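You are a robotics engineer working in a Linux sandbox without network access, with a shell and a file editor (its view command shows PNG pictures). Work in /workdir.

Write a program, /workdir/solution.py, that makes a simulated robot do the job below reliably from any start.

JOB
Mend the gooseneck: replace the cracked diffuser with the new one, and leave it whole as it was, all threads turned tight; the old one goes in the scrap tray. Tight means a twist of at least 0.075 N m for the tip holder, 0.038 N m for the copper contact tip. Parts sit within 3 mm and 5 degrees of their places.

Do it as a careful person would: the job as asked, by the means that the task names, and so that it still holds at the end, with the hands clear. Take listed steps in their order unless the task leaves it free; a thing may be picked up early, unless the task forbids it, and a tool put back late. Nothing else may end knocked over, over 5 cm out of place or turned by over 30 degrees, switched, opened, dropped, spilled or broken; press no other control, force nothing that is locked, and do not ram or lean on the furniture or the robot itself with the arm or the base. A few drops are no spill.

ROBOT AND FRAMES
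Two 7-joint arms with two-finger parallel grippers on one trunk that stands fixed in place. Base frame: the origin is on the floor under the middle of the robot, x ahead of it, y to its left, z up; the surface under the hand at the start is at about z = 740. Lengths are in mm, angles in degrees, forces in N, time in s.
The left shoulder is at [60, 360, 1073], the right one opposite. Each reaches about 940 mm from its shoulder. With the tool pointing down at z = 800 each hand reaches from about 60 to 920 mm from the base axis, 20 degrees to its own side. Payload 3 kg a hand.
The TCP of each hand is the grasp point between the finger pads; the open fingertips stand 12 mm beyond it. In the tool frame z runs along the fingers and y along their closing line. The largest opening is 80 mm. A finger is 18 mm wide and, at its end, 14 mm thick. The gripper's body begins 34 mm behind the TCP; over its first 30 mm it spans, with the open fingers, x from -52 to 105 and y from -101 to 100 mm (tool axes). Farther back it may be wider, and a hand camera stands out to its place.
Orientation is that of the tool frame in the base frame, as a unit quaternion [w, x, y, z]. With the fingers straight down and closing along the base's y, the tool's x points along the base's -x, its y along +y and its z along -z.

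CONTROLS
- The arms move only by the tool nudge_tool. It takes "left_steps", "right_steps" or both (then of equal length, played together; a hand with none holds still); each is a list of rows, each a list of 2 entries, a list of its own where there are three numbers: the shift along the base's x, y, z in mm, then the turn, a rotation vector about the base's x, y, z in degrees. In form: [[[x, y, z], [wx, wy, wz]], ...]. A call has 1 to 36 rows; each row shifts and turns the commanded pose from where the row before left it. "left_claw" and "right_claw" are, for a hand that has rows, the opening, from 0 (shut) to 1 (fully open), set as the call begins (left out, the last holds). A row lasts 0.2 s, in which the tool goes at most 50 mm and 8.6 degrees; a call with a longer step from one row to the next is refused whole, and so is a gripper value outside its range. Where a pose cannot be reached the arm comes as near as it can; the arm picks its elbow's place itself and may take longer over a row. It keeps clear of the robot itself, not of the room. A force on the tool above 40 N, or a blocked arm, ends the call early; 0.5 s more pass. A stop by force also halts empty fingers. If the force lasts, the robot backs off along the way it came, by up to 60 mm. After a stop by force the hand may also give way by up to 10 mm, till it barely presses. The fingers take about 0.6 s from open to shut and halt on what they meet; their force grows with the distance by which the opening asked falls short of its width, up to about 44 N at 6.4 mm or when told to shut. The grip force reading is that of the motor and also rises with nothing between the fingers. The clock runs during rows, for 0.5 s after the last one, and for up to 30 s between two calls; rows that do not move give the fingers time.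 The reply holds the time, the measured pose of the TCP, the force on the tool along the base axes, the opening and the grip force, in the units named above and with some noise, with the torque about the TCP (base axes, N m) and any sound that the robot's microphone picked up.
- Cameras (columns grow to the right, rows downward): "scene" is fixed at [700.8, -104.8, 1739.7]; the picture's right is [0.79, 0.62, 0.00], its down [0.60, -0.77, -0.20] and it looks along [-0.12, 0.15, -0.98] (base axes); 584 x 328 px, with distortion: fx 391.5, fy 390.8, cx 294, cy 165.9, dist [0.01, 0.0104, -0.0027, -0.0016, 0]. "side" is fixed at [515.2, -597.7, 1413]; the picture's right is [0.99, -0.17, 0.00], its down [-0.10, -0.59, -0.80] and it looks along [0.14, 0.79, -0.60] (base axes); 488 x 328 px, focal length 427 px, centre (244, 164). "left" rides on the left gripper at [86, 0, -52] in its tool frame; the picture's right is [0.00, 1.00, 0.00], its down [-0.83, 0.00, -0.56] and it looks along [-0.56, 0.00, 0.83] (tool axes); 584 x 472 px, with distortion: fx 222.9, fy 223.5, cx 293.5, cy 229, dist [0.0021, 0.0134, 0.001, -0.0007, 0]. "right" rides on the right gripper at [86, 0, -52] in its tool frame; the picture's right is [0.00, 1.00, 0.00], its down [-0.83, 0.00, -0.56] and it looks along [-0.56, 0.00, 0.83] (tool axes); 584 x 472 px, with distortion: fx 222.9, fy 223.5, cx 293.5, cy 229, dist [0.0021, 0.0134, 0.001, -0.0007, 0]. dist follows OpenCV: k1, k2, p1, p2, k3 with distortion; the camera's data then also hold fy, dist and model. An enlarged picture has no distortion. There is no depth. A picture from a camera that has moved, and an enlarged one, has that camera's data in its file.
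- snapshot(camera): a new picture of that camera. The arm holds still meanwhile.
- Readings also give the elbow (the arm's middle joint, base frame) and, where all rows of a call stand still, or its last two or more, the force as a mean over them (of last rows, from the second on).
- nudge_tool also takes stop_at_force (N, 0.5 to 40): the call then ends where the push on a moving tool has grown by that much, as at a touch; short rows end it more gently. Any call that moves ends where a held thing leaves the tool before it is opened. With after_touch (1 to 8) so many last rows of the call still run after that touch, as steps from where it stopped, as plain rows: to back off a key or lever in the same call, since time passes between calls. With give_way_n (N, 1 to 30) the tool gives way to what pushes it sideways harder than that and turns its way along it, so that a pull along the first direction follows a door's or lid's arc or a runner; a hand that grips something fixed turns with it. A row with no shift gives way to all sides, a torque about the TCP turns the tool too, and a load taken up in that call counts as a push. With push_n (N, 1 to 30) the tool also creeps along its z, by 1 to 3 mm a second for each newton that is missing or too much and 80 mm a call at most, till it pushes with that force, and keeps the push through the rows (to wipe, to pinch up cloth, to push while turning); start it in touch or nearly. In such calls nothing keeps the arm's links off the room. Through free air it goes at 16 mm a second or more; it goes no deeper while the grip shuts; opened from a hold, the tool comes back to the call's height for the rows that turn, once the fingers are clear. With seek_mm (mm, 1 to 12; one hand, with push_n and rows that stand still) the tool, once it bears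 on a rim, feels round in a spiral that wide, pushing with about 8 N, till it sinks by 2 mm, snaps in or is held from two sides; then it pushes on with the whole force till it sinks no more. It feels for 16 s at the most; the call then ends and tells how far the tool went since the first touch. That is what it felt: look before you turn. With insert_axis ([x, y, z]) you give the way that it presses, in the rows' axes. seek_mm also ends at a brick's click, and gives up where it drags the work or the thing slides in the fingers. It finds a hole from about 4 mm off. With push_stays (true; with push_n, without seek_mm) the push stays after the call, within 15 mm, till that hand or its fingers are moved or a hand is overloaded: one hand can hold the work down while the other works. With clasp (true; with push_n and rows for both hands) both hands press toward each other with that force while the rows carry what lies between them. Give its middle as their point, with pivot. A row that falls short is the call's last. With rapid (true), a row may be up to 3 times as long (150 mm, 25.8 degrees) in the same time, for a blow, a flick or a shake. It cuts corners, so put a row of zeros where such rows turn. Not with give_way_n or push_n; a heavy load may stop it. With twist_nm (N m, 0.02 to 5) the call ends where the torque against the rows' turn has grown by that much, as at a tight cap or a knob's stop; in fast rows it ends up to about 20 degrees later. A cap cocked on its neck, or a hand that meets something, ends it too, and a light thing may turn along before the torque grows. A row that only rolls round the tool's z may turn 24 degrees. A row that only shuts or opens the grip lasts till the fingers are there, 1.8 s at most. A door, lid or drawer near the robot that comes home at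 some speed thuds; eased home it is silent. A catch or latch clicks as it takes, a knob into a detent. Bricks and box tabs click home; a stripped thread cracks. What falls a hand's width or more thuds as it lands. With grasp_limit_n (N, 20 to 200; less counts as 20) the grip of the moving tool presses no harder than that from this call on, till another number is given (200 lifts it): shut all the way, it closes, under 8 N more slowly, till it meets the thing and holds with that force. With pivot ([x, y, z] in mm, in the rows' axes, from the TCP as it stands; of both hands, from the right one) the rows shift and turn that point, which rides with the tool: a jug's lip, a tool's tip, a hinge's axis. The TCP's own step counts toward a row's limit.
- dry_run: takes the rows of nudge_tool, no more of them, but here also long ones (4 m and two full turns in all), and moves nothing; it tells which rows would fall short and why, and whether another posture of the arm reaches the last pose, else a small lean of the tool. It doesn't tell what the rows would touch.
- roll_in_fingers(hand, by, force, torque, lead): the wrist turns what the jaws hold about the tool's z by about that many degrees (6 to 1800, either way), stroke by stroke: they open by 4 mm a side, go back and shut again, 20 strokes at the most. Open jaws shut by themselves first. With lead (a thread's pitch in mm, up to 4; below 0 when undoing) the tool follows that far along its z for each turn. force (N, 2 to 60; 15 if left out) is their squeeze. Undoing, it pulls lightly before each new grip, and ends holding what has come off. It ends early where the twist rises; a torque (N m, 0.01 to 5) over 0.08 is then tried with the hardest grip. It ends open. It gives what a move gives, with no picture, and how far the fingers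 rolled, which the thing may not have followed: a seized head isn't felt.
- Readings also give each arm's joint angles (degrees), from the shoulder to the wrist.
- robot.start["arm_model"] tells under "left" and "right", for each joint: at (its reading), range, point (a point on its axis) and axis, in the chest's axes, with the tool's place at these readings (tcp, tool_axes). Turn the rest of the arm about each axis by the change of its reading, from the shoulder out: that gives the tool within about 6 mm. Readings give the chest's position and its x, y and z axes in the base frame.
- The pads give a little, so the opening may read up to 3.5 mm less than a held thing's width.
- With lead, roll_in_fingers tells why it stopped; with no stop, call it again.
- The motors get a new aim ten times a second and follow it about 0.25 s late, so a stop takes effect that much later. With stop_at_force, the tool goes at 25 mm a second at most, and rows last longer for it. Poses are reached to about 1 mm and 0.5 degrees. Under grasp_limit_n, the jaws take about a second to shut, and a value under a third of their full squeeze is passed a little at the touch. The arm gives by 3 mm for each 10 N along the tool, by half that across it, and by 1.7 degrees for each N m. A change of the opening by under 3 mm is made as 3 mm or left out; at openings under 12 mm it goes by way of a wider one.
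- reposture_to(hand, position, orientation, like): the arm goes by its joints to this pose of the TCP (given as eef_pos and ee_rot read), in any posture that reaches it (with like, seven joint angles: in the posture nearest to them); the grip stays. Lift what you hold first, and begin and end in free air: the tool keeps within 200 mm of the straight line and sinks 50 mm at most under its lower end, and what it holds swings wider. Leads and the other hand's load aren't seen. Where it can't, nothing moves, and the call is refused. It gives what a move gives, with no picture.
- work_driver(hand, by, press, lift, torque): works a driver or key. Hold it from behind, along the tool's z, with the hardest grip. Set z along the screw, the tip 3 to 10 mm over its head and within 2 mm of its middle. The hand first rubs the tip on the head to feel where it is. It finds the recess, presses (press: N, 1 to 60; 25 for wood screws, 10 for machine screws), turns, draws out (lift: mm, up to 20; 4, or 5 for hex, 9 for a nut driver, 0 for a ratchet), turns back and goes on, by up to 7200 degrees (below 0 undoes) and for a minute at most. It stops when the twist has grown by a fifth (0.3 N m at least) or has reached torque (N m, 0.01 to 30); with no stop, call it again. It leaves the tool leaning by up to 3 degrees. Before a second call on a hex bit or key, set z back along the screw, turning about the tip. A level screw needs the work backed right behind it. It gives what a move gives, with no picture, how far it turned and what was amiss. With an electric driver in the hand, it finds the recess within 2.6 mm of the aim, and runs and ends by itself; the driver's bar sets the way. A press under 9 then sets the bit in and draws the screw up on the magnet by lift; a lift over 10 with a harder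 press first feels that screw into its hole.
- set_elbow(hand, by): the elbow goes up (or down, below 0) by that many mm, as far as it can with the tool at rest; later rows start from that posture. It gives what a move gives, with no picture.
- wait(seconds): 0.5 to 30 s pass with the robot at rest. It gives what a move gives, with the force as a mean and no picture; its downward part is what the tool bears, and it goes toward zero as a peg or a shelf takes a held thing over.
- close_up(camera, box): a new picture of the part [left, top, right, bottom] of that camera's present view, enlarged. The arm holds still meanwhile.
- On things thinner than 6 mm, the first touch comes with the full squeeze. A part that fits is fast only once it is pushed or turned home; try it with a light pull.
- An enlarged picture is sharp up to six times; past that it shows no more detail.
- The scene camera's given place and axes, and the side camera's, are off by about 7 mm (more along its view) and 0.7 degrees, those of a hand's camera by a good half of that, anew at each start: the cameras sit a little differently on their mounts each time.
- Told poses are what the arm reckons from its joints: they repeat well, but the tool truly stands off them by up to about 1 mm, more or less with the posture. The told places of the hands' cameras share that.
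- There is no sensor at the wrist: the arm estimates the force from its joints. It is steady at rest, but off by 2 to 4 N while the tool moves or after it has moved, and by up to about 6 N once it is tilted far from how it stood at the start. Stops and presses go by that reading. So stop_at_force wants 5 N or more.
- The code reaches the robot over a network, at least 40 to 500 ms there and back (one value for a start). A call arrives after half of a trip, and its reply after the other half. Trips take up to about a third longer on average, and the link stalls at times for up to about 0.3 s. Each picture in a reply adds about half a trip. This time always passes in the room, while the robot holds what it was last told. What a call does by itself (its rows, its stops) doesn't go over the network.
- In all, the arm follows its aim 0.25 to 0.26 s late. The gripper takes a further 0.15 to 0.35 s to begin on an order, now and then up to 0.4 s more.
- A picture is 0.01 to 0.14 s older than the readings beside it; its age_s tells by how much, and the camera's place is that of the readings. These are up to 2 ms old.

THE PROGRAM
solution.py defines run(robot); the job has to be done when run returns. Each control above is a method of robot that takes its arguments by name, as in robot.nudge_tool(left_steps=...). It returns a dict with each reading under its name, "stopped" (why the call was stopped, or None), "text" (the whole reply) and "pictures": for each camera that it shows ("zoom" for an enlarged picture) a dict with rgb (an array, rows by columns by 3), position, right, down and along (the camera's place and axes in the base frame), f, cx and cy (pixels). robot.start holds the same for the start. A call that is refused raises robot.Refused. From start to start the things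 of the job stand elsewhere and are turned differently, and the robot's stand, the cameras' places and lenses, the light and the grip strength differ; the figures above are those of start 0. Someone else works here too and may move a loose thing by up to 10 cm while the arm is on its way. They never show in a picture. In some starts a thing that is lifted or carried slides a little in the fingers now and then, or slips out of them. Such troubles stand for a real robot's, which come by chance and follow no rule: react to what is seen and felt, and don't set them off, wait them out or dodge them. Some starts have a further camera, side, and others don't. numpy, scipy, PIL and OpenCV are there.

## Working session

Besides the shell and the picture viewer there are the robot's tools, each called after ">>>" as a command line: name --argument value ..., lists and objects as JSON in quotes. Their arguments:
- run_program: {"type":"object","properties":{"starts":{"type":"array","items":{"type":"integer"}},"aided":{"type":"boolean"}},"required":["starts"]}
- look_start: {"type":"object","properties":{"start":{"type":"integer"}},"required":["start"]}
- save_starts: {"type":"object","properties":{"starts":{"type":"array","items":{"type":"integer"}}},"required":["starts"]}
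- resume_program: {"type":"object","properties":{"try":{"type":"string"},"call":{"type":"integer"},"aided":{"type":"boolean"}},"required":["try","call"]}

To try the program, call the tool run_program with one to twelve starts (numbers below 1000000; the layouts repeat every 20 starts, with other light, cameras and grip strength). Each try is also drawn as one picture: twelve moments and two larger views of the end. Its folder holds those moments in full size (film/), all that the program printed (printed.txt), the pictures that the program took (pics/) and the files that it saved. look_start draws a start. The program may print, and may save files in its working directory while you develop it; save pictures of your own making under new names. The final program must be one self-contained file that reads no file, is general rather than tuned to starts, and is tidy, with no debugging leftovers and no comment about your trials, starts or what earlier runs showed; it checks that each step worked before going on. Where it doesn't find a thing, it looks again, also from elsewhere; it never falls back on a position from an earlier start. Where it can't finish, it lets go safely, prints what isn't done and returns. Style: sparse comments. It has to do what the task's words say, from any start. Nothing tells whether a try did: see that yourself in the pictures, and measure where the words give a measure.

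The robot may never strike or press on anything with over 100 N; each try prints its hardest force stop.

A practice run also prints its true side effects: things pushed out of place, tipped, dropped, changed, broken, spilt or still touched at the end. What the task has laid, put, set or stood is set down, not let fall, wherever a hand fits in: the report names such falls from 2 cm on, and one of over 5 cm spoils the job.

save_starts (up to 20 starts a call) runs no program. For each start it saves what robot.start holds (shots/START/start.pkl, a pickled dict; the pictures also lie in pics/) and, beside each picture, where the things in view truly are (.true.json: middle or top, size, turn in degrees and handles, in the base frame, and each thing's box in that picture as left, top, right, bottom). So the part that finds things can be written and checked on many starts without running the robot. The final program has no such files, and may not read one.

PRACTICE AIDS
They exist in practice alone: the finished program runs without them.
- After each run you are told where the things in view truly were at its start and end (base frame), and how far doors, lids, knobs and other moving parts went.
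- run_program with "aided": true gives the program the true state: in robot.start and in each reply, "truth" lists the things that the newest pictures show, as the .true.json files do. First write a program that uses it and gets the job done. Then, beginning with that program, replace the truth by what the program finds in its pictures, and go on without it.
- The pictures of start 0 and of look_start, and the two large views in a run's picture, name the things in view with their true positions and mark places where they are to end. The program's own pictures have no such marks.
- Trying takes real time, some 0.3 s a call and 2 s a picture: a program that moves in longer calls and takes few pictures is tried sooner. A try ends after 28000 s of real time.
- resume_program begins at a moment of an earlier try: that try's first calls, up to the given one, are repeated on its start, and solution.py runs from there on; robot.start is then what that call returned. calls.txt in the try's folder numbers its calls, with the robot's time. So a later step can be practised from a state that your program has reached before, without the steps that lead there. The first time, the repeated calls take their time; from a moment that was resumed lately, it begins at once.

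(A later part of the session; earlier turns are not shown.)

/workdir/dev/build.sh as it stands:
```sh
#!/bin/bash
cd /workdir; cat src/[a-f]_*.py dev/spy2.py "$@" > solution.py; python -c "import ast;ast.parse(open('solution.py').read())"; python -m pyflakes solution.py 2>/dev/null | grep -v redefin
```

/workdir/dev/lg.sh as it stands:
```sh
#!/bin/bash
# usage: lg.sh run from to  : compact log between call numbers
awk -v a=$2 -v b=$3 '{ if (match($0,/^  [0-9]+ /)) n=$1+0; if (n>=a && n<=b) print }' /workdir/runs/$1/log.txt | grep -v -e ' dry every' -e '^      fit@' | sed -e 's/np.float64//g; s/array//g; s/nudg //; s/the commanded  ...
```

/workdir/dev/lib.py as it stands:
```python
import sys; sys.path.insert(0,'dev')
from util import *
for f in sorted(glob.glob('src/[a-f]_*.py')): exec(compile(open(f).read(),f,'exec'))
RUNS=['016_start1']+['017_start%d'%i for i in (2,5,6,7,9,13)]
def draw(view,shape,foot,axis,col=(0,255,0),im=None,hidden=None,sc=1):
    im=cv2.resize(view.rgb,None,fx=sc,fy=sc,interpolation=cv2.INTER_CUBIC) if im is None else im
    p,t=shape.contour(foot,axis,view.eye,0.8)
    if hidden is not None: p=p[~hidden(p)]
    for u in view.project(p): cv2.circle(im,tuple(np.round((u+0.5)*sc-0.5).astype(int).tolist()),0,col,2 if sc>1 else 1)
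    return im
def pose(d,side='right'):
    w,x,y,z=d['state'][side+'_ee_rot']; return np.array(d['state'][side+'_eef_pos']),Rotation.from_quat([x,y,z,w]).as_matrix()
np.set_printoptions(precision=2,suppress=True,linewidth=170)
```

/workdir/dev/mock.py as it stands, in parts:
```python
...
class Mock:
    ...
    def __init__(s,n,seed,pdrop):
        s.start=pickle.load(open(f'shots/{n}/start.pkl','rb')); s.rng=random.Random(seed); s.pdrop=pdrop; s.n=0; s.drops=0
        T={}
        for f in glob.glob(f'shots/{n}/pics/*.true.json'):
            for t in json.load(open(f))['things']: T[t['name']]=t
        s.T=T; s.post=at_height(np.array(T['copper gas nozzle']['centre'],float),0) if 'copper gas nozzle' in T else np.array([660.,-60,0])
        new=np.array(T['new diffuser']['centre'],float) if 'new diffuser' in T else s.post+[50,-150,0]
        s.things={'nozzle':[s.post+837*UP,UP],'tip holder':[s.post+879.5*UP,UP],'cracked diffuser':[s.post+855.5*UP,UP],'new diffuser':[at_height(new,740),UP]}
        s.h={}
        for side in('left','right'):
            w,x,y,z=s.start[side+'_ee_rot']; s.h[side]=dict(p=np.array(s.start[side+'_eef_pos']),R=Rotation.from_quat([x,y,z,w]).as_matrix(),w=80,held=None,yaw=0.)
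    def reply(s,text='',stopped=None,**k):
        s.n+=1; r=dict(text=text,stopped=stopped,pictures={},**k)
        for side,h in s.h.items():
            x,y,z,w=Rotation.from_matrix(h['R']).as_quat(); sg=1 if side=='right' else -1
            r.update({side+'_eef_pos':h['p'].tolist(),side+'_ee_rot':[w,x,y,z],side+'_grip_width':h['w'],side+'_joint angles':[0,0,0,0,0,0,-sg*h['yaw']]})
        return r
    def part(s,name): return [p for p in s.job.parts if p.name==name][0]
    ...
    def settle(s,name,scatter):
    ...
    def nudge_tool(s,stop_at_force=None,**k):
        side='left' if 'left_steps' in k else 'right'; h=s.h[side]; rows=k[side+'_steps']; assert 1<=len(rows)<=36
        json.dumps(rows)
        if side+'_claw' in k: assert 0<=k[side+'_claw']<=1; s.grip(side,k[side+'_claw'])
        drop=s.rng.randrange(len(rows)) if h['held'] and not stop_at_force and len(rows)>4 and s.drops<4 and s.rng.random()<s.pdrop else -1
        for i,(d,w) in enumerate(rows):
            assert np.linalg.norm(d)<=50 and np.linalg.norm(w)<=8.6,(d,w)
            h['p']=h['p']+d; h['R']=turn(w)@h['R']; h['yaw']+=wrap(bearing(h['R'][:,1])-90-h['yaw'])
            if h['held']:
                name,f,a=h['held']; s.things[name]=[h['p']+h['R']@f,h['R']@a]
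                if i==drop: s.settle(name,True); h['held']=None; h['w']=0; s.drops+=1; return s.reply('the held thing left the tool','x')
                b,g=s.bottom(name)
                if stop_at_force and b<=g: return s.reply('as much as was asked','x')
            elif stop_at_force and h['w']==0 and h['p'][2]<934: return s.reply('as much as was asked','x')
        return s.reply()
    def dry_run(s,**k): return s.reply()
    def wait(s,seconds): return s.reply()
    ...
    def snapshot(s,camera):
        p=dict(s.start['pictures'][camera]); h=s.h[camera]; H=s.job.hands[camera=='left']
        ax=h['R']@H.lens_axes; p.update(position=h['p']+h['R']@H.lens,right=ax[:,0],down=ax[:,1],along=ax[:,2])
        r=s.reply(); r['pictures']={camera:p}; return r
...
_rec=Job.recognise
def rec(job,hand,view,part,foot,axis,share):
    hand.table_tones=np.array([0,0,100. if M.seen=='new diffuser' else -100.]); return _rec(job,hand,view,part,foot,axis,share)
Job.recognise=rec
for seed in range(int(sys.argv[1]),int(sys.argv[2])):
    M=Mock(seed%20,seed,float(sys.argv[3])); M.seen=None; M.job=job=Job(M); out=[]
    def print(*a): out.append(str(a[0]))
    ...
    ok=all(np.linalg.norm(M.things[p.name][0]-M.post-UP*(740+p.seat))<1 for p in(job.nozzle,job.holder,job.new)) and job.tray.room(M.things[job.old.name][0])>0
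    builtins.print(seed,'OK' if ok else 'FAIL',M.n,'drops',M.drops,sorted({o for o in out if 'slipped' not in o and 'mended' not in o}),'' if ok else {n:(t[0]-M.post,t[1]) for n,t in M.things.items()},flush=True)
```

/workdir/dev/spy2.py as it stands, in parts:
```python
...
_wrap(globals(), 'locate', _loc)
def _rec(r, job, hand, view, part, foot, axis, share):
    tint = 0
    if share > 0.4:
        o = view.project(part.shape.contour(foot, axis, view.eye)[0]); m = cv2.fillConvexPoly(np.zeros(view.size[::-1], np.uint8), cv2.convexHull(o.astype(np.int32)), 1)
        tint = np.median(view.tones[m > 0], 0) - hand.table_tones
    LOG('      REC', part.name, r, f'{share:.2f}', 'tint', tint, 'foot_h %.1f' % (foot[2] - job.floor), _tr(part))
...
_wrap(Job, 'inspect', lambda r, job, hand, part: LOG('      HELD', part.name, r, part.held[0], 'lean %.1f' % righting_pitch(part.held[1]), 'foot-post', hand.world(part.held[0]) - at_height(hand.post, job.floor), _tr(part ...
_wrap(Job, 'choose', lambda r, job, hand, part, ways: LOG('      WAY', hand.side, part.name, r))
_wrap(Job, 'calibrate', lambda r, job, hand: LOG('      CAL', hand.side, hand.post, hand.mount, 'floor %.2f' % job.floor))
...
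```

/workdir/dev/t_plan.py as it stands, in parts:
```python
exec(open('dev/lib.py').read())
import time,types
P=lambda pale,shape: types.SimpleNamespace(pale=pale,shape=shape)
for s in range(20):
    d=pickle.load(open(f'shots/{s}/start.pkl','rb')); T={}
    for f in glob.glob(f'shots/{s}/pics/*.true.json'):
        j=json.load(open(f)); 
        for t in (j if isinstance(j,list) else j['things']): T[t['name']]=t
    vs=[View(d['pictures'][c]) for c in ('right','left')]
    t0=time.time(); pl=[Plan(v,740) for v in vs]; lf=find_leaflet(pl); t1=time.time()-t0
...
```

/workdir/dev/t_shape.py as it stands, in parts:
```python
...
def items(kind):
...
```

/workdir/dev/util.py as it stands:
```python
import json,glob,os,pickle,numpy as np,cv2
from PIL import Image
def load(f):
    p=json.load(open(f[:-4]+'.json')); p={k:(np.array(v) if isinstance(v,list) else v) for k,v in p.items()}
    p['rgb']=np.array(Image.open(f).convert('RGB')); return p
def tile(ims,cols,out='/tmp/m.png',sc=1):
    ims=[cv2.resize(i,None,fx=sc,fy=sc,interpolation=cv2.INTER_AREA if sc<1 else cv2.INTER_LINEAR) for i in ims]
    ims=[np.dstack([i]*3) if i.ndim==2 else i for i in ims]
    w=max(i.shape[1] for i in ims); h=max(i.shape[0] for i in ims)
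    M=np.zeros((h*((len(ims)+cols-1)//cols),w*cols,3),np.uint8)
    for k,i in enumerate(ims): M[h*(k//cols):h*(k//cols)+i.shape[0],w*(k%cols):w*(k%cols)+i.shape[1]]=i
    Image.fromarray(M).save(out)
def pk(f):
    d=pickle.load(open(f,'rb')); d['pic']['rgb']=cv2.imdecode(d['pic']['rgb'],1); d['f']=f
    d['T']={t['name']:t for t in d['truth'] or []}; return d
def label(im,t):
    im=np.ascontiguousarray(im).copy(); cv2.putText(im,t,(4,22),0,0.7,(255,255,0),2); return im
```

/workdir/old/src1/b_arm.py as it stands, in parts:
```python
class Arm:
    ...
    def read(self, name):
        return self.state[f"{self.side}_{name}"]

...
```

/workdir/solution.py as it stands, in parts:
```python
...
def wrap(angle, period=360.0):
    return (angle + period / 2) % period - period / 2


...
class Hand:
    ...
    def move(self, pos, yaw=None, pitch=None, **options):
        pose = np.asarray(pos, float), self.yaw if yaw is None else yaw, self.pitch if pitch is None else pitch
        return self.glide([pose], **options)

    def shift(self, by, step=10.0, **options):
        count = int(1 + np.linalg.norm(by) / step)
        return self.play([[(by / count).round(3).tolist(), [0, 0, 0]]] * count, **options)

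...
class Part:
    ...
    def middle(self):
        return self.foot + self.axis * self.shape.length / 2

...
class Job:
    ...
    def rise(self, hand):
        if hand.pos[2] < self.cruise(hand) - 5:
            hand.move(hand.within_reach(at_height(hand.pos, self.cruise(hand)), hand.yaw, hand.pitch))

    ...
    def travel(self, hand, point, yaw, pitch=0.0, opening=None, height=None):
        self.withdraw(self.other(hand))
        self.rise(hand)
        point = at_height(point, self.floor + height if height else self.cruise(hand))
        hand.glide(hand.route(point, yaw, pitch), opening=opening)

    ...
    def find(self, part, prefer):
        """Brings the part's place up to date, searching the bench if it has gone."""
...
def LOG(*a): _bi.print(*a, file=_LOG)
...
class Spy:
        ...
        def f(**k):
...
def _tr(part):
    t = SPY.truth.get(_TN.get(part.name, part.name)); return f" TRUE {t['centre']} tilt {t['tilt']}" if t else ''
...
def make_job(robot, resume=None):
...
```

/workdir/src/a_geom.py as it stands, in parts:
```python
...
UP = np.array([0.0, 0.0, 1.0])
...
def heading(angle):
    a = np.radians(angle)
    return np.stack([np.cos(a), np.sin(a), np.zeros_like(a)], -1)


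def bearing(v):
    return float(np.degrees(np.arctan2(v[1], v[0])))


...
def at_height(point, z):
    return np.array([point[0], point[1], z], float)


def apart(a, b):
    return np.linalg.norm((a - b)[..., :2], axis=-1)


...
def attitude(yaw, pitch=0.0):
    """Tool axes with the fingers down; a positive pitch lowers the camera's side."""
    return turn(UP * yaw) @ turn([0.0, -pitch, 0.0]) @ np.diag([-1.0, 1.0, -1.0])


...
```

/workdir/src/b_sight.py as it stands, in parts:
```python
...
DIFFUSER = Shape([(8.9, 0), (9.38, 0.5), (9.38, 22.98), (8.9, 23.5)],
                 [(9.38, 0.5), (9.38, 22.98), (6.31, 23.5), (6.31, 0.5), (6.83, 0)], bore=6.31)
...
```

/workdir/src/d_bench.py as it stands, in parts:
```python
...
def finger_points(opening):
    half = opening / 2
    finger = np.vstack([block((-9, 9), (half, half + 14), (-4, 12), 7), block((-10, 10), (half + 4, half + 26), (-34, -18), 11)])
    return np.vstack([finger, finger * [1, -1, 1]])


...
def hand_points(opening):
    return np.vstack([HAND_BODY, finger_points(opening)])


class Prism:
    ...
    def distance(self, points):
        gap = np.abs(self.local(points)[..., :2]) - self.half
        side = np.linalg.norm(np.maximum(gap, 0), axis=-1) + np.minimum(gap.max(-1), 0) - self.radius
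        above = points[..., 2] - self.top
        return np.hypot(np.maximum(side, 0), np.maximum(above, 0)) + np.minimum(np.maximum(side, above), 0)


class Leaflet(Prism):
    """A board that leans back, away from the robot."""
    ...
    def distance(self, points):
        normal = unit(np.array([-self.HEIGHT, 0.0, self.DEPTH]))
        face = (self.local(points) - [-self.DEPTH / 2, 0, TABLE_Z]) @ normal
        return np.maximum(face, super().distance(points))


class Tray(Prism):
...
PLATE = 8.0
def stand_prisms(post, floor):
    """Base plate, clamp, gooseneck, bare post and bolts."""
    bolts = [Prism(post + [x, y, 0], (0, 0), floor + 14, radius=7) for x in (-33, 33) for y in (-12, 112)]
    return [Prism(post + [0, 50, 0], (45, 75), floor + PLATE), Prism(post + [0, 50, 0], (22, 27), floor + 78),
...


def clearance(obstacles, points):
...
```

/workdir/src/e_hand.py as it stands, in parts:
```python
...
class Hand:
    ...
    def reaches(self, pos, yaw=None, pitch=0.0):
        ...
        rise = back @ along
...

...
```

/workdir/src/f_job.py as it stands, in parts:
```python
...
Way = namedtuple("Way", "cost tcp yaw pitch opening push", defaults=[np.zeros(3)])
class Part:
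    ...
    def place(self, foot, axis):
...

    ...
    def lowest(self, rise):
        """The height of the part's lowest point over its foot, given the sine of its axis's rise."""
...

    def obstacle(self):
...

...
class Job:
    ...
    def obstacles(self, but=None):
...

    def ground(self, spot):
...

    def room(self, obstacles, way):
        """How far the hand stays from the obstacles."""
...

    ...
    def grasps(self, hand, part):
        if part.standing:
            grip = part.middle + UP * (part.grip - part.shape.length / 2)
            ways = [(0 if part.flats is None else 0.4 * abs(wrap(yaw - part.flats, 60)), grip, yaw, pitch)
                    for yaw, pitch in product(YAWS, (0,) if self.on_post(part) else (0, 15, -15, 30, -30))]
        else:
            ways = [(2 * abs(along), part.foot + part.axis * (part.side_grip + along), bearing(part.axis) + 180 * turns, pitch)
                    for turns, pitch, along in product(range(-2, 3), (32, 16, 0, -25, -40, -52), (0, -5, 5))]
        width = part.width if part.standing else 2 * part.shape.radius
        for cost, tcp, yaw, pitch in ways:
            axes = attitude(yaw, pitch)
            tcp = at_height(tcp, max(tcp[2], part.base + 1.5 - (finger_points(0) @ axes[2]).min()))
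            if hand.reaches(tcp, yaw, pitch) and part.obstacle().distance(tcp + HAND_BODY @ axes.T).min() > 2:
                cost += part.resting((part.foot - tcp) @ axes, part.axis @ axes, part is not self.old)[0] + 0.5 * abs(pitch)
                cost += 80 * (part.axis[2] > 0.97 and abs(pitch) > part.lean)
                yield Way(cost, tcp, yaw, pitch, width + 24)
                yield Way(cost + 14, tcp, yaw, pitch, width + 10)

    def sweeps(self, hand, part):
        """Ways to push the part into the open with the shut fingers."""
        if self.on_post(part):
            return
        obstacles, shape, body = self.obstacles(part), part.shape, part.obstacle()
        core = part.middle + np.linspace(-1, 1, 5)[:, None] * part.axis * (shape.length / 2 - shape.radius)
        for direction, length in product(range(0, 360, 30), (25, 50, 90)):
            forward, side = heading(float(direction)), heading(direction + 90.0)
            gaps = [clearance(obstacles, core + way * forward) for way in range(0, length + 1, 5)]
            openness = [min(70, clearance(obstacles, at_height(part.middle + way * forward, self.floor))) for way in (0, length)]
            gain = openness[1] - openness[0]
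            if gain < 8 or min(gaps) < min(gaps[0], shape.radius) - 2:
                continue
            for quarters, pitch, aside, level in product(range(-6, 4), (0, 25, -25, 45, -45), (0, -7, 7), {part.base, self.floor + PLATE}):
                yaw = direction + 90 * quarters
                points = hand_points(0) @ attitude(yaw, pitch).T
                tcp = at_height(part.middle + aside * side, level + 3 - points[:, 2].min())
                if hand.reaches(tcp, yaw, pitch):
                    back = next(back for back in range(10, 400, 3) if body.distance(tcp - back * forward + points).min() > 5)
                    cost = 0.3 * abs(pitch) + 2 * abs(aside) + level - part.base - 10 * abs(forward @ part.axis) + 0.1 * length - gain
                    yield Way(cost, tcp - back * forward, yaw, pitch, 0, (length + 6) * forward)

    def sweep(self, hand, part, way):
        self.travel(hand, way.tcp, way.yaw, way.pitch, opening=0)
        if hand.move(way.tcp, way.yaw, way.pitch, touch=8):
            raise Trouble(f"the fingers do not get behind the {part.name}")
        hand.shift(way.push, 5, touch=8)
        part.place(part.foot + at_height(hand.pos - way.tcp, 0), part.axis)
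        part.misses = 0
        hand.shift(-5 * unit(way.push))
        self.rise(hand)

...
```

```bash
cd /workdir && python - <<'E'
p='dev/mock.py'; s=open(p).read()
s=s.replace("""            elif stop_at_force and h['w']==0 and h['p'][2]<934: return s.reply('as much as was asked','x')
""","""            elif stop_at_force and h['w']==0 and 900<h['p'][2]<934 and apart(h['p'],s.post)<3: return s.reply('as much as was asked','x')
            elif stop_at_force and h['w']==0 and h['p'][2]<775 and abs(d[2])<0.1:
                for name,(foot,axis) in s.things.items():
                    p=copy.copy(s.part(name)); p.place(foot,axis)
                    if foot[2]<800 and p.obstacle().distance(h['p']+hand_points(0)@h['R'].T).min()<0: s.things[name]=[foot+d,axis]; s.pushed=name
        if s.pushed: s.settle(s.pushed,False); s.pushed=None; s.sweeps+=1
""").replace("s.drops=0\n","s.drops=0; s.pushed=None; s.sweeps=0\n").replace("'drops',M.drops,","'drops',M.drops,'sweeps',M.sweeps,")
open(p,'w').write(s)
E
(timeout 560 python dev/mock.py 0 14 0.25 > /tmp/a.txt 2>&1 & timeout 560 python dev/mock.py 14 28 0.25 > /tmp/b.txt 2>&1; wait); cat /tmp/a.txt /tmp/b.txt | cut -c1-420
```

```text
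Traceback (most recent call last):
  File "/workdir/dev/mock.py", line 109, in <module>
    job.mend(job.steps())
    ~~~~~~~~^^^^^^^^^^^^^
  File "src/f_job.py", line 708, in mend
    if not self.attempt(step, subject):
           ~~~~~~~~~~~~^^^^^^^^^^^^^^^
  File "src/f_job.py", line 683, in attempt
    step(subject)
    ~~~~^^^^^^^^^
  File "src/f_job.py", line 693, in <lambda>
    return [("look over the bench", lambda _: self.survey(), None),
                                              ~~~~~~~~~~~^^
  File "src/f_job.py", line 176, in survey
    self.scan(hand, view, self.new, 0.76)
    ~~~~~~~~~^^^^^^^^^^^^^^^^^^^^^^^^^^^^
  File "src/f_job.py", line 299, in scan
    return any(self.examine(hand, part, spot, least) for spot in spots)
  File "src/f_job.py", line 299, in <genexpr>
    return any(self.examine(hand, part, spot, least) for spot in spots)
               ~~~~~~~~~~~~^^^^^^^^^^^^^^^^^^^^^^^^^
  File "src/f_job.py", line 283, in examine
    return self.in_sight(view, middle) and self.recognise(hand, view, part, foot, axis, share, least)
                                           ~~~~~~~~~~~~~~^^^^^^^^^^^^^^^^^^^^^^^^^^^^^^^^^^^^^^^^^^^^
TypeError: rec() takes 7 positional arguments but 8 were given
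Traceback (most recent call last):
  File "/workdir/dev/mock.py", line 109, in <module>
    job.mend(job.steps())
    ~~~~~~~~^^^^^^^^^^^^^
  File "src/f_job.py", line 708, in mend
    if not self.attempt(step, subject):
           ~~~~~~~~~~~~^^^^^^^^^^^^^^^
  File "src/f_job.py", line 683, in attempt
    step(subject)
    ~~~~^^^^^^^^^
  File "src/f_job.py", line 693, in <lambda>
    return [("look over the bench", lambda _: self.survey(), None),
                                              ~~~~~~~~~~~^^
  File "src/f_job.py", line 176, in survey
    self.scan(hand, view, self.new, 0.76)
    ~~~~~~~~~^^^^^^^^^^^^^^^^^^^^^^^^^^^^
  File "src/f_job.py", line 299, in scan
    return any(self.examine(hand, part, spot, least) for spot in spots)
  File "src/f_job.py", line 299, in <genexpr>
    return any(self.examine(hand, part, spot, least) for spot in spots)
               ~~~~~~~~~~~~^^^^^^^^^^^^^^^^^^^^^^^^^
  File "src/f_job.py", line 283, in examine
    return self.in_sight(view, middle) and self.recognise(hand, view, part, foot, axis, share, least)
                                           ~~~~~~~~~~~~~~^^^^^^^^^^^^^^^^^^^^^^^^^^^^^^^^^^^^^^^^^^^^
TypeError: rec() takes 7 positional arguments but 8 were given
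```

```bash
cd /workdir && sed -i 's/def rec(job,hand,view,part,foot,axis,share):/def rec(job,hand,view,part,foot,axis,share,*a):/; s/return _rec(job,hand,view,part,foot,axis,share)/return _rec(job,hand,view,part,foot,axis,share,*a)/' dev/mock.py && sed -i 's/def _rec(r, job, hand, view, part, foot, axis, share):/def _rec(r, job, hand, view, part, foot, axis, share, *a):/; s/hand.side, part.name, r))/hand.side, part.name, r and tuple(r)))/' dev/spy2.py && (timeout 560 python dev/mock.py 0 14 0.25 > /tmp/a.txt 2>&1 & timeout 560 python dev/mock.py 14 28 0.25 > /tmp/b.txt 2>&1; wait); cat /tmp/a.txt /tmp/b.txt | tail -40 | cut -c1-520
```

```text
0 OK 176 drops 0 sweeps 0 [] 
1 OK 299 drops 4 sweeps 0 [] 
2 OK 292 drops 4 sweeps 0 [] 
3 FAIL 249 drops 4 sweeps 0 ['Not done: push the nozzle home; see that the cracked diffuser is still in the tray.', 'no hand can get at the nozzle'] {'nozzle': (array([109.8 ,  66.37, 753.45]), array([-0.99,  0.16,  0.  ])), 'tip holder': (array([  0. ,   0. , 879.5]), array([0., 0., 1.])), 'cracked diffuser': (array([-28.3 , 255.53, 768.07]), array([-0., -0., -1.])), 'new diffuser': (array([  0. ,   0. , 855.5]), array([0., 0., 1.]))}
4 OK 1638 drops 4 sweeps 3 ['the cracked diffuser is not to be had straight in the fingers', 'the nozzle is not to be had straight in the fingers'] 
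14 OK 1466 drops 4 sweeps 1 ['the cracked diffuser is not to be had straight in the fingers'] 
```

```bash
cd /workdir && python - <<'E'
p='dev/mock.py'; s=open(p).read()
s=s.replace("for seed in range(int(sys.argv[1])","""import time
if os.environ.get('V'):
    _ch=Job.choose
    def ch(job,hand,part,ways):
        t=time.time(); r=_ch(job,hand,part,ways); f,a=M.things[part.name]
        builtins.print(M.n,hand.side[0],part.name,'held' if hand.holding else (f-M.post-740*UP).round(),a.round(2),'->',r and (round(r.cost),(r.tcp-M.post-740*UP).round(),round(r.yaw),r.pitch,r.push.round()),'%.1fs'%(time.time()-t),flush=True); return r
    Job.choose=ch
for seed in range(int(sys.argv[1])""")
open(p,'w').write(s)
E
(V=1 timeout 100 python dev/mock.py 3 4 0.25 > /tmp/a.txt 2>&1 & V=1 timeout 100 python dev/mock.py 14 15 0.25 > /tmp/b.txt 2>&1; wait); tail -8 /tmp/a.txt | sed 's/np.float64//g;s/array//g;s/  */ /g' | cut -c1-200; echo; head -40 /tmp/b.txt | sed 's/np.float64//g;s/array//g;s/  */ /g' | cut -c1-200
```

```text
246 l nozzle [110. 66. 13.] [-0.99 0.16 0. ] -> None 0.1s
246 r nozzle [110. 66. 13.] [-0.99 0.16 0. ] -> None 1.1s
246 l nozzle [110. 66. 13.] [-0.99 0.16 0. ] -> None 2.6s
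248 r nozzle [110. 66. 13.] [-0.99 0.16 0. ] -> None 0.0s
248 l nozzle [110. 66. 13.] [-0.99 0.16 0. ] -> None 0.1s
248 r nozzle [110. 66. 13.] [-0.99 0.16 0. ] -> None 1.1s
248 l nozzle [110. 66. 13.] [-0.99 0.16 0. ] -> None 2.7s
3 FAIL 249 drops 4 sweeps 0 ['Not done: push the nozzle home; see that the cracked diffuser is still in the tray.', 'no hand can get at the nozzle'] {'nozzle': (([109.8 , 66.37, 753.45]), ([-0.99, 0.1

34 r nozzle [ 0. 0. 97.] [0. 0. 1.] -> (21, ([ 0., -0., 156.]), 0, 0, ([0., 0., 0.])) 0.1s
52 r tip holder [ 0. 0. 140.] [0. 0. 1.] -> (18, ([ 0., -0., 156.]), 20, 0, ([0., 0., 0.])) 0.1s
63 r tip holder held [0. 0. 1.] -> (1, ([-100., -150., 16.]), 10, (0.0), ([0., 0., 0.])) 0.0s
73 l cracked diffuser [ 0. 0. 116.] [0. 0. 1.] -> None 0.0s
73 r cracked diffuser [ 0. 0. 116.] [0. 0. 1.] -> (12, ([ 0., -0., 132.]), 20, 0, ([0., 0., 0.])) 0.1s
95 l cracked diffuser [-76. 59. 24.] [-0. -0. -1.] -> (22, ([-76., 59., 17.]), 0, 15, ([0., 0., 0.])) 0.3s
112 l cracked diffuser [-48. 87. 24.] [-0. -0. -1.] -> None 0.3s
112 r cracked diffuser [-48. 87. 24.] [-0. -0. -1.] -> None 0.3s
113 l cracked diffuser [-48. 87. 24.] [-0. -0. -1.] -> (-21, ([-21., 103., 36.]), -60, 45, ([-83., -48., 0.])) 3.6s
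126 l cracked diffuser [-48. 87. 24.] [-0. -0. -1.] -> None 0.3s
126 r cracked diffuser [-48. 87. 24.] [-0. -0. -1.] -> None 0.3s
127 l cracked diffuser [-48. 87. 24.] [-0. -0. -1.] -> (-21, ([-21., 103., 36.]), -60, 45, ([-83., -48., 0.])) 3.6s
140 l cracked diffuser [-48. 87. 24.] [-0. -0. -1.] -> None 0.3s
140 r cracked diffuser [-48. 87. 24.] [-0. -0. -1.] -> None 0.3s
141 l cracked diffuser [-48. 87. 24.] [-0. -0. -1.] -> (-21, ([-21., 103., 36.]), -60, 45, ([-83., -48., 0.])) 3.7s
154 l cracked diffuser [-48. 87. 24.] [-0. -0. -1.] -> None 0.3s
154 r cracked diffuser [-48. 87. 24.] [-0. -0. -1.] -> None 0.3s
155 l cracked diffuser [-48. 87. 24.] [-0. -0. -1.] -> (-21, ([-21., 103., 36.]), -60, 45, ([-83., -48., 0.])) 3.7s
168 l cracked diffuser [-48. 87. 24.] [-0. -0. -1.] -> None 0.3s
168 r cracked diffuser [-48. 87. 24.] [-0. -0. -1.] -> None 0.3s
169 l cracked diffuser [-48. 87. 24.] [-0. -0. -1.] -> (-21, ([-21., 103., 36.]), -60, 45, ([-83., -48., 0.])) 3.6s
182 l cracked diffuser [-48. 87. 24.] [-0. -0. -1.] -> None 0.3s
182 r cracked diffuser [-48. 87. 24.] [-0. -0. -1.] -> None 0.3s
183 l cracked diffuser [-48. 87. 24.] [-0. -0. -1.] -> (-21, ([-21., 103., 36.]), -60, 45, ([-83., -48., 0.])) 3.6s
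196 l cracked diffuser [-48. 87. 24.] [-0. -0. -1.] -> None 0.3s
196 r cracked diffuser [-48. 87. 24.] [-0. -0. -1.] -> None 0.3s
197 l cracked diffuser [-48. 87. 24.] [-0. -0. -1.] -> (-21, ([-21., 103., 36.]), -60, 45, ([-83., -48., 0.])) 3.5s
210 l cracked diffuser [-48. 87. 24.] [-0. -0. -1.] -> None 0.3s
210 r cracked diffuser [-48. 87. 24.] [-0. -0. -1.] -> None 0.3s
211 l cracked diffuser [-48. 87. 24.] [-0. -0. -1.] -> (-21, ([-21., 103., 36.]), -60, 45, ([-83., -48., 0.])) 3.6s
224 l cracked diffuser [-48. 87. 24.] [-0. -0. -1.] -> None 0.3s
224 r cracked diffuser [-48. 87. 24.] [-0. -0. -1.] -> None 0.3s
225 l cracked diffuser [-48. 87. 24.] [-0. -0. -1.] -> (-21, ([-21., 103., 36.]), -60, 45, ([-83., -48., 0.])) 3.5s
238 l cracked diffuser [-48. 87. 24.] [-0. -0. -1.] -> None 0.3s
238 r cracked diffuser [-48. 87. 24.] [-0. -0. -1.] -> None 0.3s
239 l cracked diffuser [-48. 87. 24.] [-0. -0. -1.] -> (-21, ([-21., 103., 36.]), -60, 45, ([-83., -48., 0.])) 3.6s
252 l cracked diffuser [-48. 87. 24.] [-0. -0. -1.] -> None 0.3s
252 r cracked diffuser [-48. 87. 24.] [-0. -0. -1.] -> None 0.3s
253 l cracked diffuser [-48. 87. 24.] [-0. -0. -1.] -> (-21, ([-21., 103., 36.]), -60, 45, ([-83., -48., 0.])) 3.6s
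266 l cracked diffuser [-48. 87. 24.] [-0. -0. -1.] -> None 0.3s
```

```bash
cd /workdir && python - <<'E'
p='src/f_job.py'; s=open(p).read()
def rep(a,b,n=1):
    global s
    assert s.count(a)==n,(s.count(a),a); s=s.replace(a,b)
def between(a,b,new):
    global s
    i=s.index(a); j=s.index(b,i); s=s[:i]+new+s[j:]
rep('''            ways = [(2 * abs(along), part.foot + part.axis * (part.side_grip + along), bearing(part.axis) + 180 * turns, pitch)
                    for turns, pitch, along in product(range(-2, 3), (32, 16, 0, -25, -40, -52), (0, -5, 5))]
''','''            grips = [(60 * abs(by), part.foot + part.axis * (part.side_grip + by * part.shape.length)) for by in (0, -0.2, 0.15, -0.4)]
            ways = [(*grip, bearing(part.axis) + 180 * turns, pitch)
                    for grip, turns, pitch in product(grips, range(-2, 3), (32, 16, 0, -25, -40, -52))]
''')
between('''            gaps = [clearance(obstacles, core''','''    def sweep(self''','''            gaps = [clearance(obstacles, core + by * forward) for by in range(0, length + 1, 5)]
            before, after = (min(70, clearance(obstacles, at_height(part.middle + by * forward, self.floor))) for by in (0, length))
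            if after < before + 1 or min(gaps) < min(gaps[0], shape.radius) - 2:
                continue
            extent = max(7, 0.35 * shape.length * abs(side @ part.axis))
            for quarters, pitch, aside in product(range(-6, 4), (0, 30, -25, -45), (0, -1, 1)):
                yaw = direction + 90 * quarters
                axes = attitude(yaw, pitch)
                tcp = at_height(part.middle + aside * extent * side, part.base + 3 - (finger_points(0) @ axes[2]).min())
                if hand.reaches(tcp, yaw, pitch):
                    points = tcp + hand_points(0) @ axes.T
                    tcp -= forward * next(by for by in range(12, 400, 4) if body.distance(points - by * forward).min() > 5)
                    cost = before - after + 0.1 * length + 0.3 * abs(pitch) + 15 * abs(aside) - 10 * abs(forward @ part.axis)
                    for lift in {0, max(0, round(self.floor + PLATE - part.base))}:
                        yield Way(cost + lift, tcp + lift * UP, yaw, pitch, 0, (length + 6) * forward)

''')
open(p,'w').write(s)
p='dev/mock.py'; s=open(p).read()
rep("h['p'][2]<775","h['p'][2]<790"); open(p,'w').write(s)
E
(timeout 560 python dev/mock.py 0 20 0.25 > /tmp/a.txt 2>&1 & timeout 560 python dev/mock.py 20 40 0.25 > /tmp/b.txt 2>&1; wait); cat /tmp/a.txt /tmp/b.txt | tail -40 | sed 's/np.float64//g;s/array//g;s/  */ /g' | cut -c1-420
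```

```text
0 OK 176 drops 0 sweeps 0 [] 
1 OK 299 drops 4 sweeps 0 [] 
2 OK 292 drops 4 sweeps 0 [] 
3 FAIL 249 drops 4 sweeps 0 ['Not done: push the nozzle home; see that the cracked diffuser is still in the tray.', 'no hand can get at the nozzle'] {'nozzle': (([109.8 , 66.37, 753.45]), ([-0.99, 0.16, 0. ])), 'tip holder': (([ 0. , 0. , 879.5]), ([0., 0., 1.])), 'cracked diffuser': (([-28.3 , 255.53, 768.07]), ([-0., -0., -1.])), 'new diffuser': (([ 0. , 0. , 855.5]), ([0., 0., 1.]))}
4 OK 286 drops 4 sweeps 2 [] 
5 FAIL 401 drops 4 sweeps 0 ['Not done: put the cracked diffuser in the scrap tray; see that the cracked diffuser is still in the tray.', 'no hand can get at the cracked diffuser'] {'nozzle': (([ 0., 0., 837.]), ([0., 0., 1.])), 'tip holder': (([ 0. , 0. , 879.5]), ([0., 0., 1.])), 'cracked diffuser': (([-21.92, 9.73, 757.95]), ([-0.96, -0.27, 0. ])), 'new diffuser': (([ 0. , 0. , 855.5]), ([0., 0., 1.]))}
6 OK 239 drops 4 sweeps 1 [] 
7 FAIL 174 drops 4 sweeps 0 ['Not done: screw the tip holder tight; tighten the contact tip; push the nozzle home; see that the cracked diffuser is still in the tray.', 'no hand can get at the tip holder'] {'nozzle': (([-104.89, 9.01, 753.45]), ([0.71, 0.7 , 0. ])), 'tip holder': (([ 38.97, 16.53, 750.36]), ([ 0.38, 0.92, -0.13])), 'cracked diffuser': (([ 31.57, 267.96, 753.95]), ([-0.98, 0.17, 0. ])), 'new diffuser'
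8 OK 316 drops 4 sweeps 0 [] 
9 OK 307 drops 4 sweeps 1 [] 
10 OK 259 drops 4 sweeps 0 [] 
11 OK 268 drops 4 sweeps 1 [] 
12 FAIL 446 drops 4 sweeps 1 ['Not done: put the cracked diffuser in the scrap tray; see that the cracked diffuser is still in the tray.', 'no hand can get at the cracked diffuser'] {'nozzle': (([ 0., 0., 837.]), ([0., 0., 1.])), 'tip holder': (([ 0. , 0. , 879.5]), ([0., 0., 1.])), 'cracked diffuser': (([115.74, -7.42, 749.95]), ([0.17, 0.99, 0. ])), 'new diffuser': (([ 0. , 0. , 855.5]), ([0., 0., 1.]))}
13 FAIL 354 drops 3 sweeps 0 ['Not done: put the cracked diffuser in the scrap tray; see that the cracked diffuser is still in the tray.', 'no hand can get at the cracked diffuser'] {'nozzle': (([ 0., 0., 837.]), ([0., 0., 1.])), 'tip holder': (([ 0. , 0. , 879.5]), ([0., 0., 1.])), 'cracked diffuser': (([-40.02, 78.84, 757.95]), ([ 0.59, -0.81, 0. ])), 'new diffuser': (([ 0. , 0. , 855.5]), ([0., 0., 1.]))}
14 OK 288 drops 4 sweeps 1 [] 
15 OK 279 drops 4 sweeps 1 [] 
16 OK 285 drops 4 sweeps 1 [] 
17 OK 312 drops 4 sweeps 0 [] 
18 FAIL 305 drops 4 sweeps 1 ['Not done: push the nozzle home; see that the cracked diffuser is still in the tray.', 'no hand can get at the nozzle'] {'nozzle': (([ 37.05, 78.8 , 761.45]), ([ 0.08, -1. , 0. ])), 'tip holder': (([ 0. , 0. , 879.5]), ([0., 0., 1.])), 'cracked diffuser': (([ 20. , 270. , 744.57]), ([0., 0., 1.])), 'new diffuser': (([ 0. , 0. , 855.5]), ([0., 0., 1.]))}
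19 FAIL 295 drops 2 sweeps 0 ['Not done: put the cracked diffuser in the scrap tray; fit the new diffuser; screw the tip holder tight; tighten the contact tip; push the nozzle home; see that the cracked diffuser is still in the tray.', 'no hand can get at the cracked diffuser', 'no hand can get at the new diffuser'] {'nozzle': (([ 0. , -225. , 740.57]), ([0., 0., 1.])), 'tip holder': (([-125. , -100. , 740.57]), ([0.
20 OK 243 drops 4 sweeps 0 [] 
21 OK 313 drops 4 sweeps 0 [] 
22 OK 408 drops 4 sweeps 1 ['Not done: put the cracked diffuser in the scrap tray.', 'no hand can get at the cracked diffuser'] 
23 OK 357 drops 4 sweeps 0 [] 
24 OK 250 drops 4 sweeps 0 [] 
25 OK 313 drops 4 sweeps 1 [] 
26 OK 338 drops 4 sweeps 0 [] 
27 OK 266 drops 4 sweeps 1 [] 
28 OK 317 drops 4 sweeps 0 [] 
29 OK 276 drops 4 sweeps 1 [] 
30 OK 278 drops 4 sweeps 0 [] 
31 OK 296 drops 4 sweeps 3 [] 
32 FAIL 226 drops 4 sweeps 0 ['Not done: screw the tip holder tight; tighten the contact tip; push the nozzle home; see that the cracked diffuser is still in the tray.', 'no hand can get at the tip holder'] {'nozzle': (([ 39.61, 13.08, 761.45]), ([0.08, 1. , 0. ])), 'tip holder': (([ 32.15, 48.56, 758.36]), ([ 0.55, -0.83, -0.13])), 'cracked diffuser': (([ 20. , 270. , 744.57]), ([0., 0., 1.])), 'new diffuser': (([ 0
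33 OK 275 drops 4 sweeps 0 [] 
34 OK 275 drops 4 sweeps 0 [] 
35 FAIL 417 drops 1 sweeps 0 ['Not done: fit the new diffuser; screw the tip holder tight; tighten the contact tip; push the nozzle home; see that the cracked diffuser is still in the tray.', 'no hand can get at the new diffuser', 'the new diffuser is nowhere to be seen'] {'nozzle': (([ -75. , -225. , 740.57]), ([0., 0., 1.])), 'tip holder': (([-150. , -75. , 740.57]), ([0., 0., 1.])), 'cracked diffuser': (([ 20. , 2
36 OK 260 drops 4 sweeps 1 [] 
37 OK 259 drops 4 sweeps 0 [] 
38 FAIL 203 drops 2 sweeps 0 ['Not done: fit the new diffuser; screw the tip holder tight; tighten the contact tip; push the nozzle home; see that the cracked diffuser is still in the tray.', 'no hand can get at the new diffuser'] {'nozzle': (([ -91.72, -160.77, 753.45]), ([-0.51, -0.86, 0. ])), 'tip holder': (([-175. , -50. , 740.57]), ([0., 0., 1.])), 'cracked diffuser': (([ 20. , 270. , 744.57]), ([0., 0., 1.])), 
39 OK 296 drops 4 sweeps 2 [] 
```

```bash
cd /workdir && cat > dev/t_reach.py <<'E'
exec(open('dev/lib.py').read())
import random,time
class R: pass
r=R(); r.start=pickle.load(open('shots/0/start.pkl','rb'))
def case(seed):
    rng=random.Random(seed); job=Job(r); job.post=np.array([rng.choice([660,710]),rng.choice([-160,-110,-60,-10,40]),0.])
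    job.leaflet=Leaflet(job.post+[290,0,0],0); job.tray=Tray(job.post+[20,270,0],0); part=rng.choice([job.nozzle,job.holder,job.holder,job.new,job.new])
    while True:
        m=job.post+np.array([rng.gauss(0,55),rng.gauss(10,55),0]); a=heading(rng.uniform(0,360))
        ends=np.array([at_height(m+k*a*max(0,part.shape.length/2-part.shape.radius),758) for k in(-1,-.5,0,.5,1)])
        if clearance(stand_prisms(job.post,740)[1:3]+[job.tray,job.leaflet],ends)<part.shape.radius: continue
        g=job.ground(m); ends[:,2]=g+part.shape.radius
        if clearance(stand_prisms(job.post,740),ends)>part.shape.radius-0.5: break
    axis=UP if part.shape is DIFFUSER and rng.random()<0.25 else a*np.cos(np.radians(part.slope))-UP*np.sin(np.radians(part.slope))
    part.place(at_height(m-axis*part.shape.length/2,g-part.lowest(axis[2])),axis)
    if part is job.nozzle: job.holder.place(job.post+879.5*UP,UP)
    return job,part
def ok(job,hand,part,way):
    if not all(hand.reaches(way.tcp+by,way.yaw,way.pitch) for by in (way.push,55*UP)): return False
    ob=job.obstacles(part)
    return job.room(ob[1:2],way)>2.5 and job.room(ob[2:5],way)>2.5 and job.room(ob,way)>2.5
if __name__=='__main__':
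  tally={}
  for seed in range(int(sys.argv[1]),int(sys.argv[2])):
    job,part=case(seed); res='stuck'
    for ways,hand in product((job.grasps,job.sweeps),job.hands):
        if any(ok(job,hand,part,w) for w in ways(hand,part)): res=ways.__name__; break
    tally[res]=tally.get(res,0)+1
    if res=='stuck': print(seed,job.post[:2],part.name,(part.middle-job.post-740*UP).round(),'stand' if part.standing else round(bearing(part.axis)),flush=True)
  print(tally)
E
time (timeout 560 python dev/t_reach.py 0 100 > /tmp/a.txt 2>&1 & timeout 560 python dev/t_reach.py 100 200 > /tmp/b.txt 2>&1; wait); cat /tmp/a.txt /tmp/b.txt
```

```text
5 [710. -60.] new diffuser [61. 21.  9.] -20
6 [660. -10.] tip holder [30. 17. 15.] -149
7 [ 710. -110.] new diffuser [57. 24. 12.] stand
15 [ 660. -160.] new diffuser [ -3. -22.  20.] stand
36 [ 710. -160.] nozzle [119. -21.  13.] -76
38 [710. -10.] nozzle [78. 44. 13.] 135
39 [660. -60.] new diffuser [38. 16. 20.] stand
40 [710.  40.] new diffuser [44. 19. 17.] -14
41 [710. -60.] tip holder [118.   4.   7.] 139
45 [710. -10.] new diffuser [-27.  13.  17.] -69
61 [ 710. -110.] new diffuser [56. 34.  9.] -9
65 [710. -60.] tip holder [-39.   7.  15.] 165
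73 [ 710. -160.] new diffuser [-35.  14.  20.] stand
76 [710. -10.] new diffuser [-23.  11.  20.] stand
99 [710. -10.] tip holder [76. 56.  7.] -169
{'grasps': 64, 'sweeps': 21, 'stuck': 15}
100 [660. -10.] new diffuser [-38.  63.  20.] stand
109 [ 710. -110.] new diffuser [36. 29. 17.] -178
118 [660. -60.] nozzle [44. 68. 21.] -100
128 [660. -10.] new diffuser [-41.  58.  17.] -5
131 [710. -60.] new diffuser [39. 34. 17.] 141
132 [ 710. -110.] new diffuser [68. 76.  9.] -75
133 [710. -60.] new diffuser [-33.  78.  17.] -82
142 [ 710. -110.] new diffuser [44. 21. 20.] stand
144 [ 710. -160.] new diffuser [93. 62.  9.] 61
148 [ 710. -160.] new diffuser [45.  4. 17.] 38
149 [ 660. -160.] tip holder [-33.  61.  15.] 94
153 [ 710. -160.] nozzle [ -7. 117.  21.] -38
163 [710.  40.] tip holder [-117.   15.    7.] 103
165 [ 660. -160.] new diffuser [36. 28. 17.] 63
166 [660.  40.] new diffuser [-44.  31.  17.] 13
171 [710. -10.] nozzle [103.   8.  13.] 166
172 [ 710. -110.] tip holder [23. 97. 15.] -57
182 [710. -60.] tip holder [77. 51.  7.] 11
197 [ 660. -110.] tip holder [35. 15. 15.] 42
{'stuck': 19, 'grasps': 54, 'sweeps': 27}
real	0m30.914s
user	0m53.595s
sys	0m0.637s
```

```bash
cd /workdir && grep STEP runs/022_start24/log.txt; cat > dev/x2.py <<'E'
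def run(robot):
    job = make_job(robot, ('022_start24', N0)); h = job.main
    def say(t, p): _bi.print(t, p.name, p.middle.round(1), p.axis.round(2), _tr(p)); LOG('@@', t)
    def topple(p):
        job.find(p, h); m = p.middle; top = p.obstacle().top
        job.travel(h, m + [45, 0, 0], 0, opening=0); h.move(at_height(m + [45, 0, 0], top + 12 - 4), 0, 0)
        h.shift(np.array([-45 - 0.3 * p.shape.length, 0, 0]), 12); job.rise(h); job.find(p, h); say('toppled', p)
    def drag(p, ang, L, pitch=0, dyaw=0):
        d = heading(bearing(p.axis) + ang) if not p.standing else heading(float(ang))
        if d @ (job.post + [-120, -250, 0] - p.middle) < 0: d = -d
        c = p.middle if p is not job.holder else p.foot + 9 * p.axis
        yaw = wrap(bearing(d) + dyaw, 180); axes = attitude(yaw, pitch); f = finger_points(0) @ axes.T; low = f[f[:, 2] < f[:, 2].min() + 0.5].mean(0)
        top = p.obstacle().top; tcp = at_height(c, top) - low; m0 = p.middle
        job.travel(h, tcp, yaw, pitch, opening=0); h.move(tcp + 20 * UP, yaw, pitch)
        t = h.shift(-28 * UP, 3, touch=6); h.shift(-1.5 * UP); z = h.pos[2] - tcp[2]
        h.shift(L * d, 5); job.rise(h); job.find(p, h); say(f'drag ang {ang} p{pitch} dyaw{dyaw} touch {t} z {z:.1f} moved {(p.middle - m0) @ d:.0f} side {np.cross(d, p.middle - m0)[2]:.0f}', p)
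    try:
        job.find(job.new, h); drag(job.new, 0, 50); drag(job.new, 90, 50, -40)
        for p in (job.new, job.holder, job.nozzle):
            if p.standing: topple(p)
            drag(p, 0, 50); drag(p, 90, 50); drag(p, 45, 50, 30); drag(p, 90, 50, -40, 90); drag(p, 90, 50, -40, 0)
    except Exception as e: LOG(_tb.format_exc()); print('CRASH', repr(e)[:100])
E
n=$(grep "STEP.*fit the new" runs/022_start24/log.txt | awk '{print $3}'); echo "N0=$n" >> dev/x2.py; dev/build.sh dev/x2.py; tail -1 solution.py; sed -n "$((n-2)),$((n+2))p" runs/022_start24/calls.txt | cut -c1-120
```

```text
=== STEP 0 <lambda>
=== STEP 6 <lambda>
=== STEP 21 <lambda>
=== STEP 34 ['take off the nozzle']
=== STEP 58 ['unscrew the tip holder']
=== STEP 79 ['put the cracked diffuser in the scrap tray']
=== STEP 104 ['fit the new diffuser']
=== STEP 132 ['screw the tip holder tight']
=== STEP 168 ['tighten the contact tip']
=== STEP 176 ['push the nozzle home']
=== STEP 210 ['see that the cracked diffuser is still in the tray']
=== STEP 216 withdraw
=== STEP 216 withdraw
N0=104
102 252.2 s snapshot
103 253.8 s nudge_tool
104 253.8 s close_up
105 256.8 s nudge_tool
106 260.0 s nudge_tool
```

>>> resume_program --try "022_start24" --call 104 --aided true

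```text
start 24: the program ran to its end; ended at 284 s after 16 calls; force stops 0; side effects: none; picture: runs/023_start24/film.png
truly, at the start (base frame, mm): new diffuser middle [801.0, -158.0, 752.0], turned -151.0 degrees; copper contact tip middle [660.0, -60.0, 906.0], turned -90.0 degrees; copper gas nozzle middle [660.0, -60.0, 879.0], turned -90.0 degrees; scrap tray inside top [680.0, 210.0, 744.0], turned -90.0 degrees; scrap tray middle [680.0, 210.0, 755.0], turned -90.0 degrees; spare parts carton middle [840.0, -390.0, 755.0], turned -98.0 degrees
truly, at the end (base frame, mm): new diffuser middle [776.0, -160.0, 749.0], turned -92.0 degrees; tip holder middle [485.0, -110.0, 749.0], turned 120.0 degrees; copper contact tip middle [485.0, -110.0, 767.0], turned 120.0 degrees; copper gas nozzle middle [583.0, -260.0, 782.0], turned -80.0 degrees; cracked diffuser middle [678.0, 209.0, 756.0], turned -90.0 degrees; scrap tray inside top [680.0, 210.0, 744.0], turned -90.0 degrees; spare parts carton middle [840.0, -390.0, 755.0], turned -98.0 degrees; gooseneck leaflet middle [1021.0, 69.0, 873.0], turned -90.0 degrees; scrap tray middle [680.0, 210.0, 755.0], turned -90.0 degrees
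drag ang 0 p0 dyaw0 touch True z 1.2 moved 26 side 2 new diffuser [ 774.9 -158.8  749. ] [-1.    0.03  0.04]  TRUE [776.0, -160.0, 749.0] tilt 90
[120] CRASH Trouble('the right arm was stopped or fell short')
```

```bash
cd /workdir && dev/lg.sh 023_start24 104 130 260 | head -24
```

```text
 105 t257 l [420.8, 479.8, 1130.2] y-0.1 p0.3 F[-0.2, -0.3, 0.7] w80.0 g0 
 106 t260 r _claw=1.0 [778.8, -171.2, 1004.0] y14.5 p-0.0 F[0.9, -0.7, 1.3] w80.0 g0 
 REC new diffuser True 0.92  foot_h -1.1 TRUE [801.0, -158.0, 752.0] tilt 0
 108 t261 r _claw=0.0 [800.4, -158.0, 1005.0] y0.1 p-0.1 F[1.0, -3.5, 1.3] w0.0 g30 
 109 t263 r [801.9, -156.8, 794.7] y0.1 p0.0 F[1.0, -4.2, 1.4] w0.0 g30 
 110 t266 r force=6.0 [802.2, -156.7, 775.3] y0.1 p-0.1 F[2.5, -1.7, -0.5] w0.0 g30 row 10 : TOUCH; 
 111 t267 r [802.0, -156.7, 775.3] y0.1 p0.0 F[1.0, -3.1, 4.8] w0.0 g30 
 112 t269 r [752.4, -157.7, 773.7] y0.1 p0.0 F[0.9, -3.3, 0.2] w0.0 g30 
 113 t272 r [752.2, -157.0, 1005.0] y0.1 p0.0 F[0.7, -2.3, 0.4] w0.0 g30 
 114 t272 r _claw=1.0 [781.0, -162.8, 1004.3] y15.2 p-0.1 F[1.3, -1.3, -0.5] w79.9 g0 
 REC new diffuser True 0.79  foot_h 9.0 TRUE [776.0, -160.0, 749.0] tilt 90
@@ drag ang 0 p0 dyaw0 touch True z 1.2 moved 26 side 2
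 116 t277 r _claw=0.0 [765.5, -160.6, 1004.6] y88.2 p-39.6 F[0.6, -3.5, 2.3] w0.0 g31 
 117 t279 r [775.3, -157.8, 793.6] y88.6 p-40.2 F[-0.9, -2.9, -0.1] w0.0 g31 
 118 t282 r force=6.0 [774.9, -157.3, 771.8] y88.6 p-40.2 F[-0.7, -1.6, 2.6] w0.0 g31 row 9 : TOUCH; 
 119 t282 r [775.1, -157.8, 771.8] y88.6 p-40.2 F[0.3, 0.0, 2.5] w0.0 g31 
 120 t284 r [774.3, -169.8, 772.6] y88.9 p-40.0 F[0.9, -3.2, -0.2] w0.0 g31 the right forearm leant on something, up to 29 N | row 6 : the arm was blocked; 
Traceback (most recent call last):
 File "solution.py", line 1438, in run
 job.find(job.new, h); drag(job.new, 0, 50); drag(job.new, 90, 50, -40)
 ~~~~^^^^^^^^^^^^^^^^^^^^^^
 File "solution.py", line 1436, in drag
 h.shift(L * d, 5); job.rise(h); job.find(p, h); say(f'drag ang {ang} p{pitch} dyaw{dyaw} touch {t} z {z:.1f} moved {(p.middle - m0) @ d:.0f} side {np.cross(d, p.middle - m0)[2]:.0f}', p)
 ~~~~~~~^^^^^^^^^^
```

```bash
cd /workdir && python - <<'E'
import pickle,numpy as np
np.set_printoptions(precision=2,suppress=True)
s=pickle.load(open('shots/0/start.pkl','rb')); m=s['arm_model']['right']
for k,v in m.items(): print(k,np.array(v).round(2).tolist())
E
ls runs/023_start24/film
cat > dev/x3.py <<'E'
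def run(robot):
    r = robot.wait(seconds=0.5); _bi.print({k: v for k, v in r.items() if k.startswith('right') and ('joint' in k or 'elbow' in k or 'pos' in k or 'rot' in k)})
    robot.snapshot(camera='scene')
    try: robot.snapshot(camera='side')
    except Exception as e: pass
    robot.snapshot(camera='left')
E
dev/build.sh dev/x3.py
```

```text
at [10.26, -13.82, 7.81, 117.85, 1.97, 75.92, 17.4]
range [[-164.0, 164.0], [-99.0, 99.0], [-164.0, 164.0], [6.0, 174.0], [-164.0, 164.0], [-33.0, 179.0], [-209.0, 119.0]]
point [[60.0, -360.0, 0.0], [60.0, -360.0, 0.0], [-14.3, -373.4, 306.9], [61.8, -348.3, 326.4], [435.6, -228.5, 312.5], [435.6, -228.5, 312.5], [519.4, -202.1, 205.4]]
axis [[0.0, 0.0, 1.0], [-0.18, 0.98, 0.0], [-0.24, -0.04, 0.97], [-0.31, 0.95, -0.03], [0.93, 0.29, -0.24], [-0.3, 0.95, 0.0], [-0.0, 0.0, -1.0]]
00_0s.png
01_13s.png
02_32s.png
03_45s.png
04_59s.png
05_71s.png
06_84s.png
07_156s.png
08_213s.png
09_241s.png
10_269s.png
11_284s.pngTraceback (most recent call last):
  File "<stdin>", line 4, in <module>
numpy._core._exceptions._UFuncOutputCastingError: Cannot cast ufunc 'multiply' output from dtype('float64') to dtype('bool') with casting rule 'same_kind'
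```

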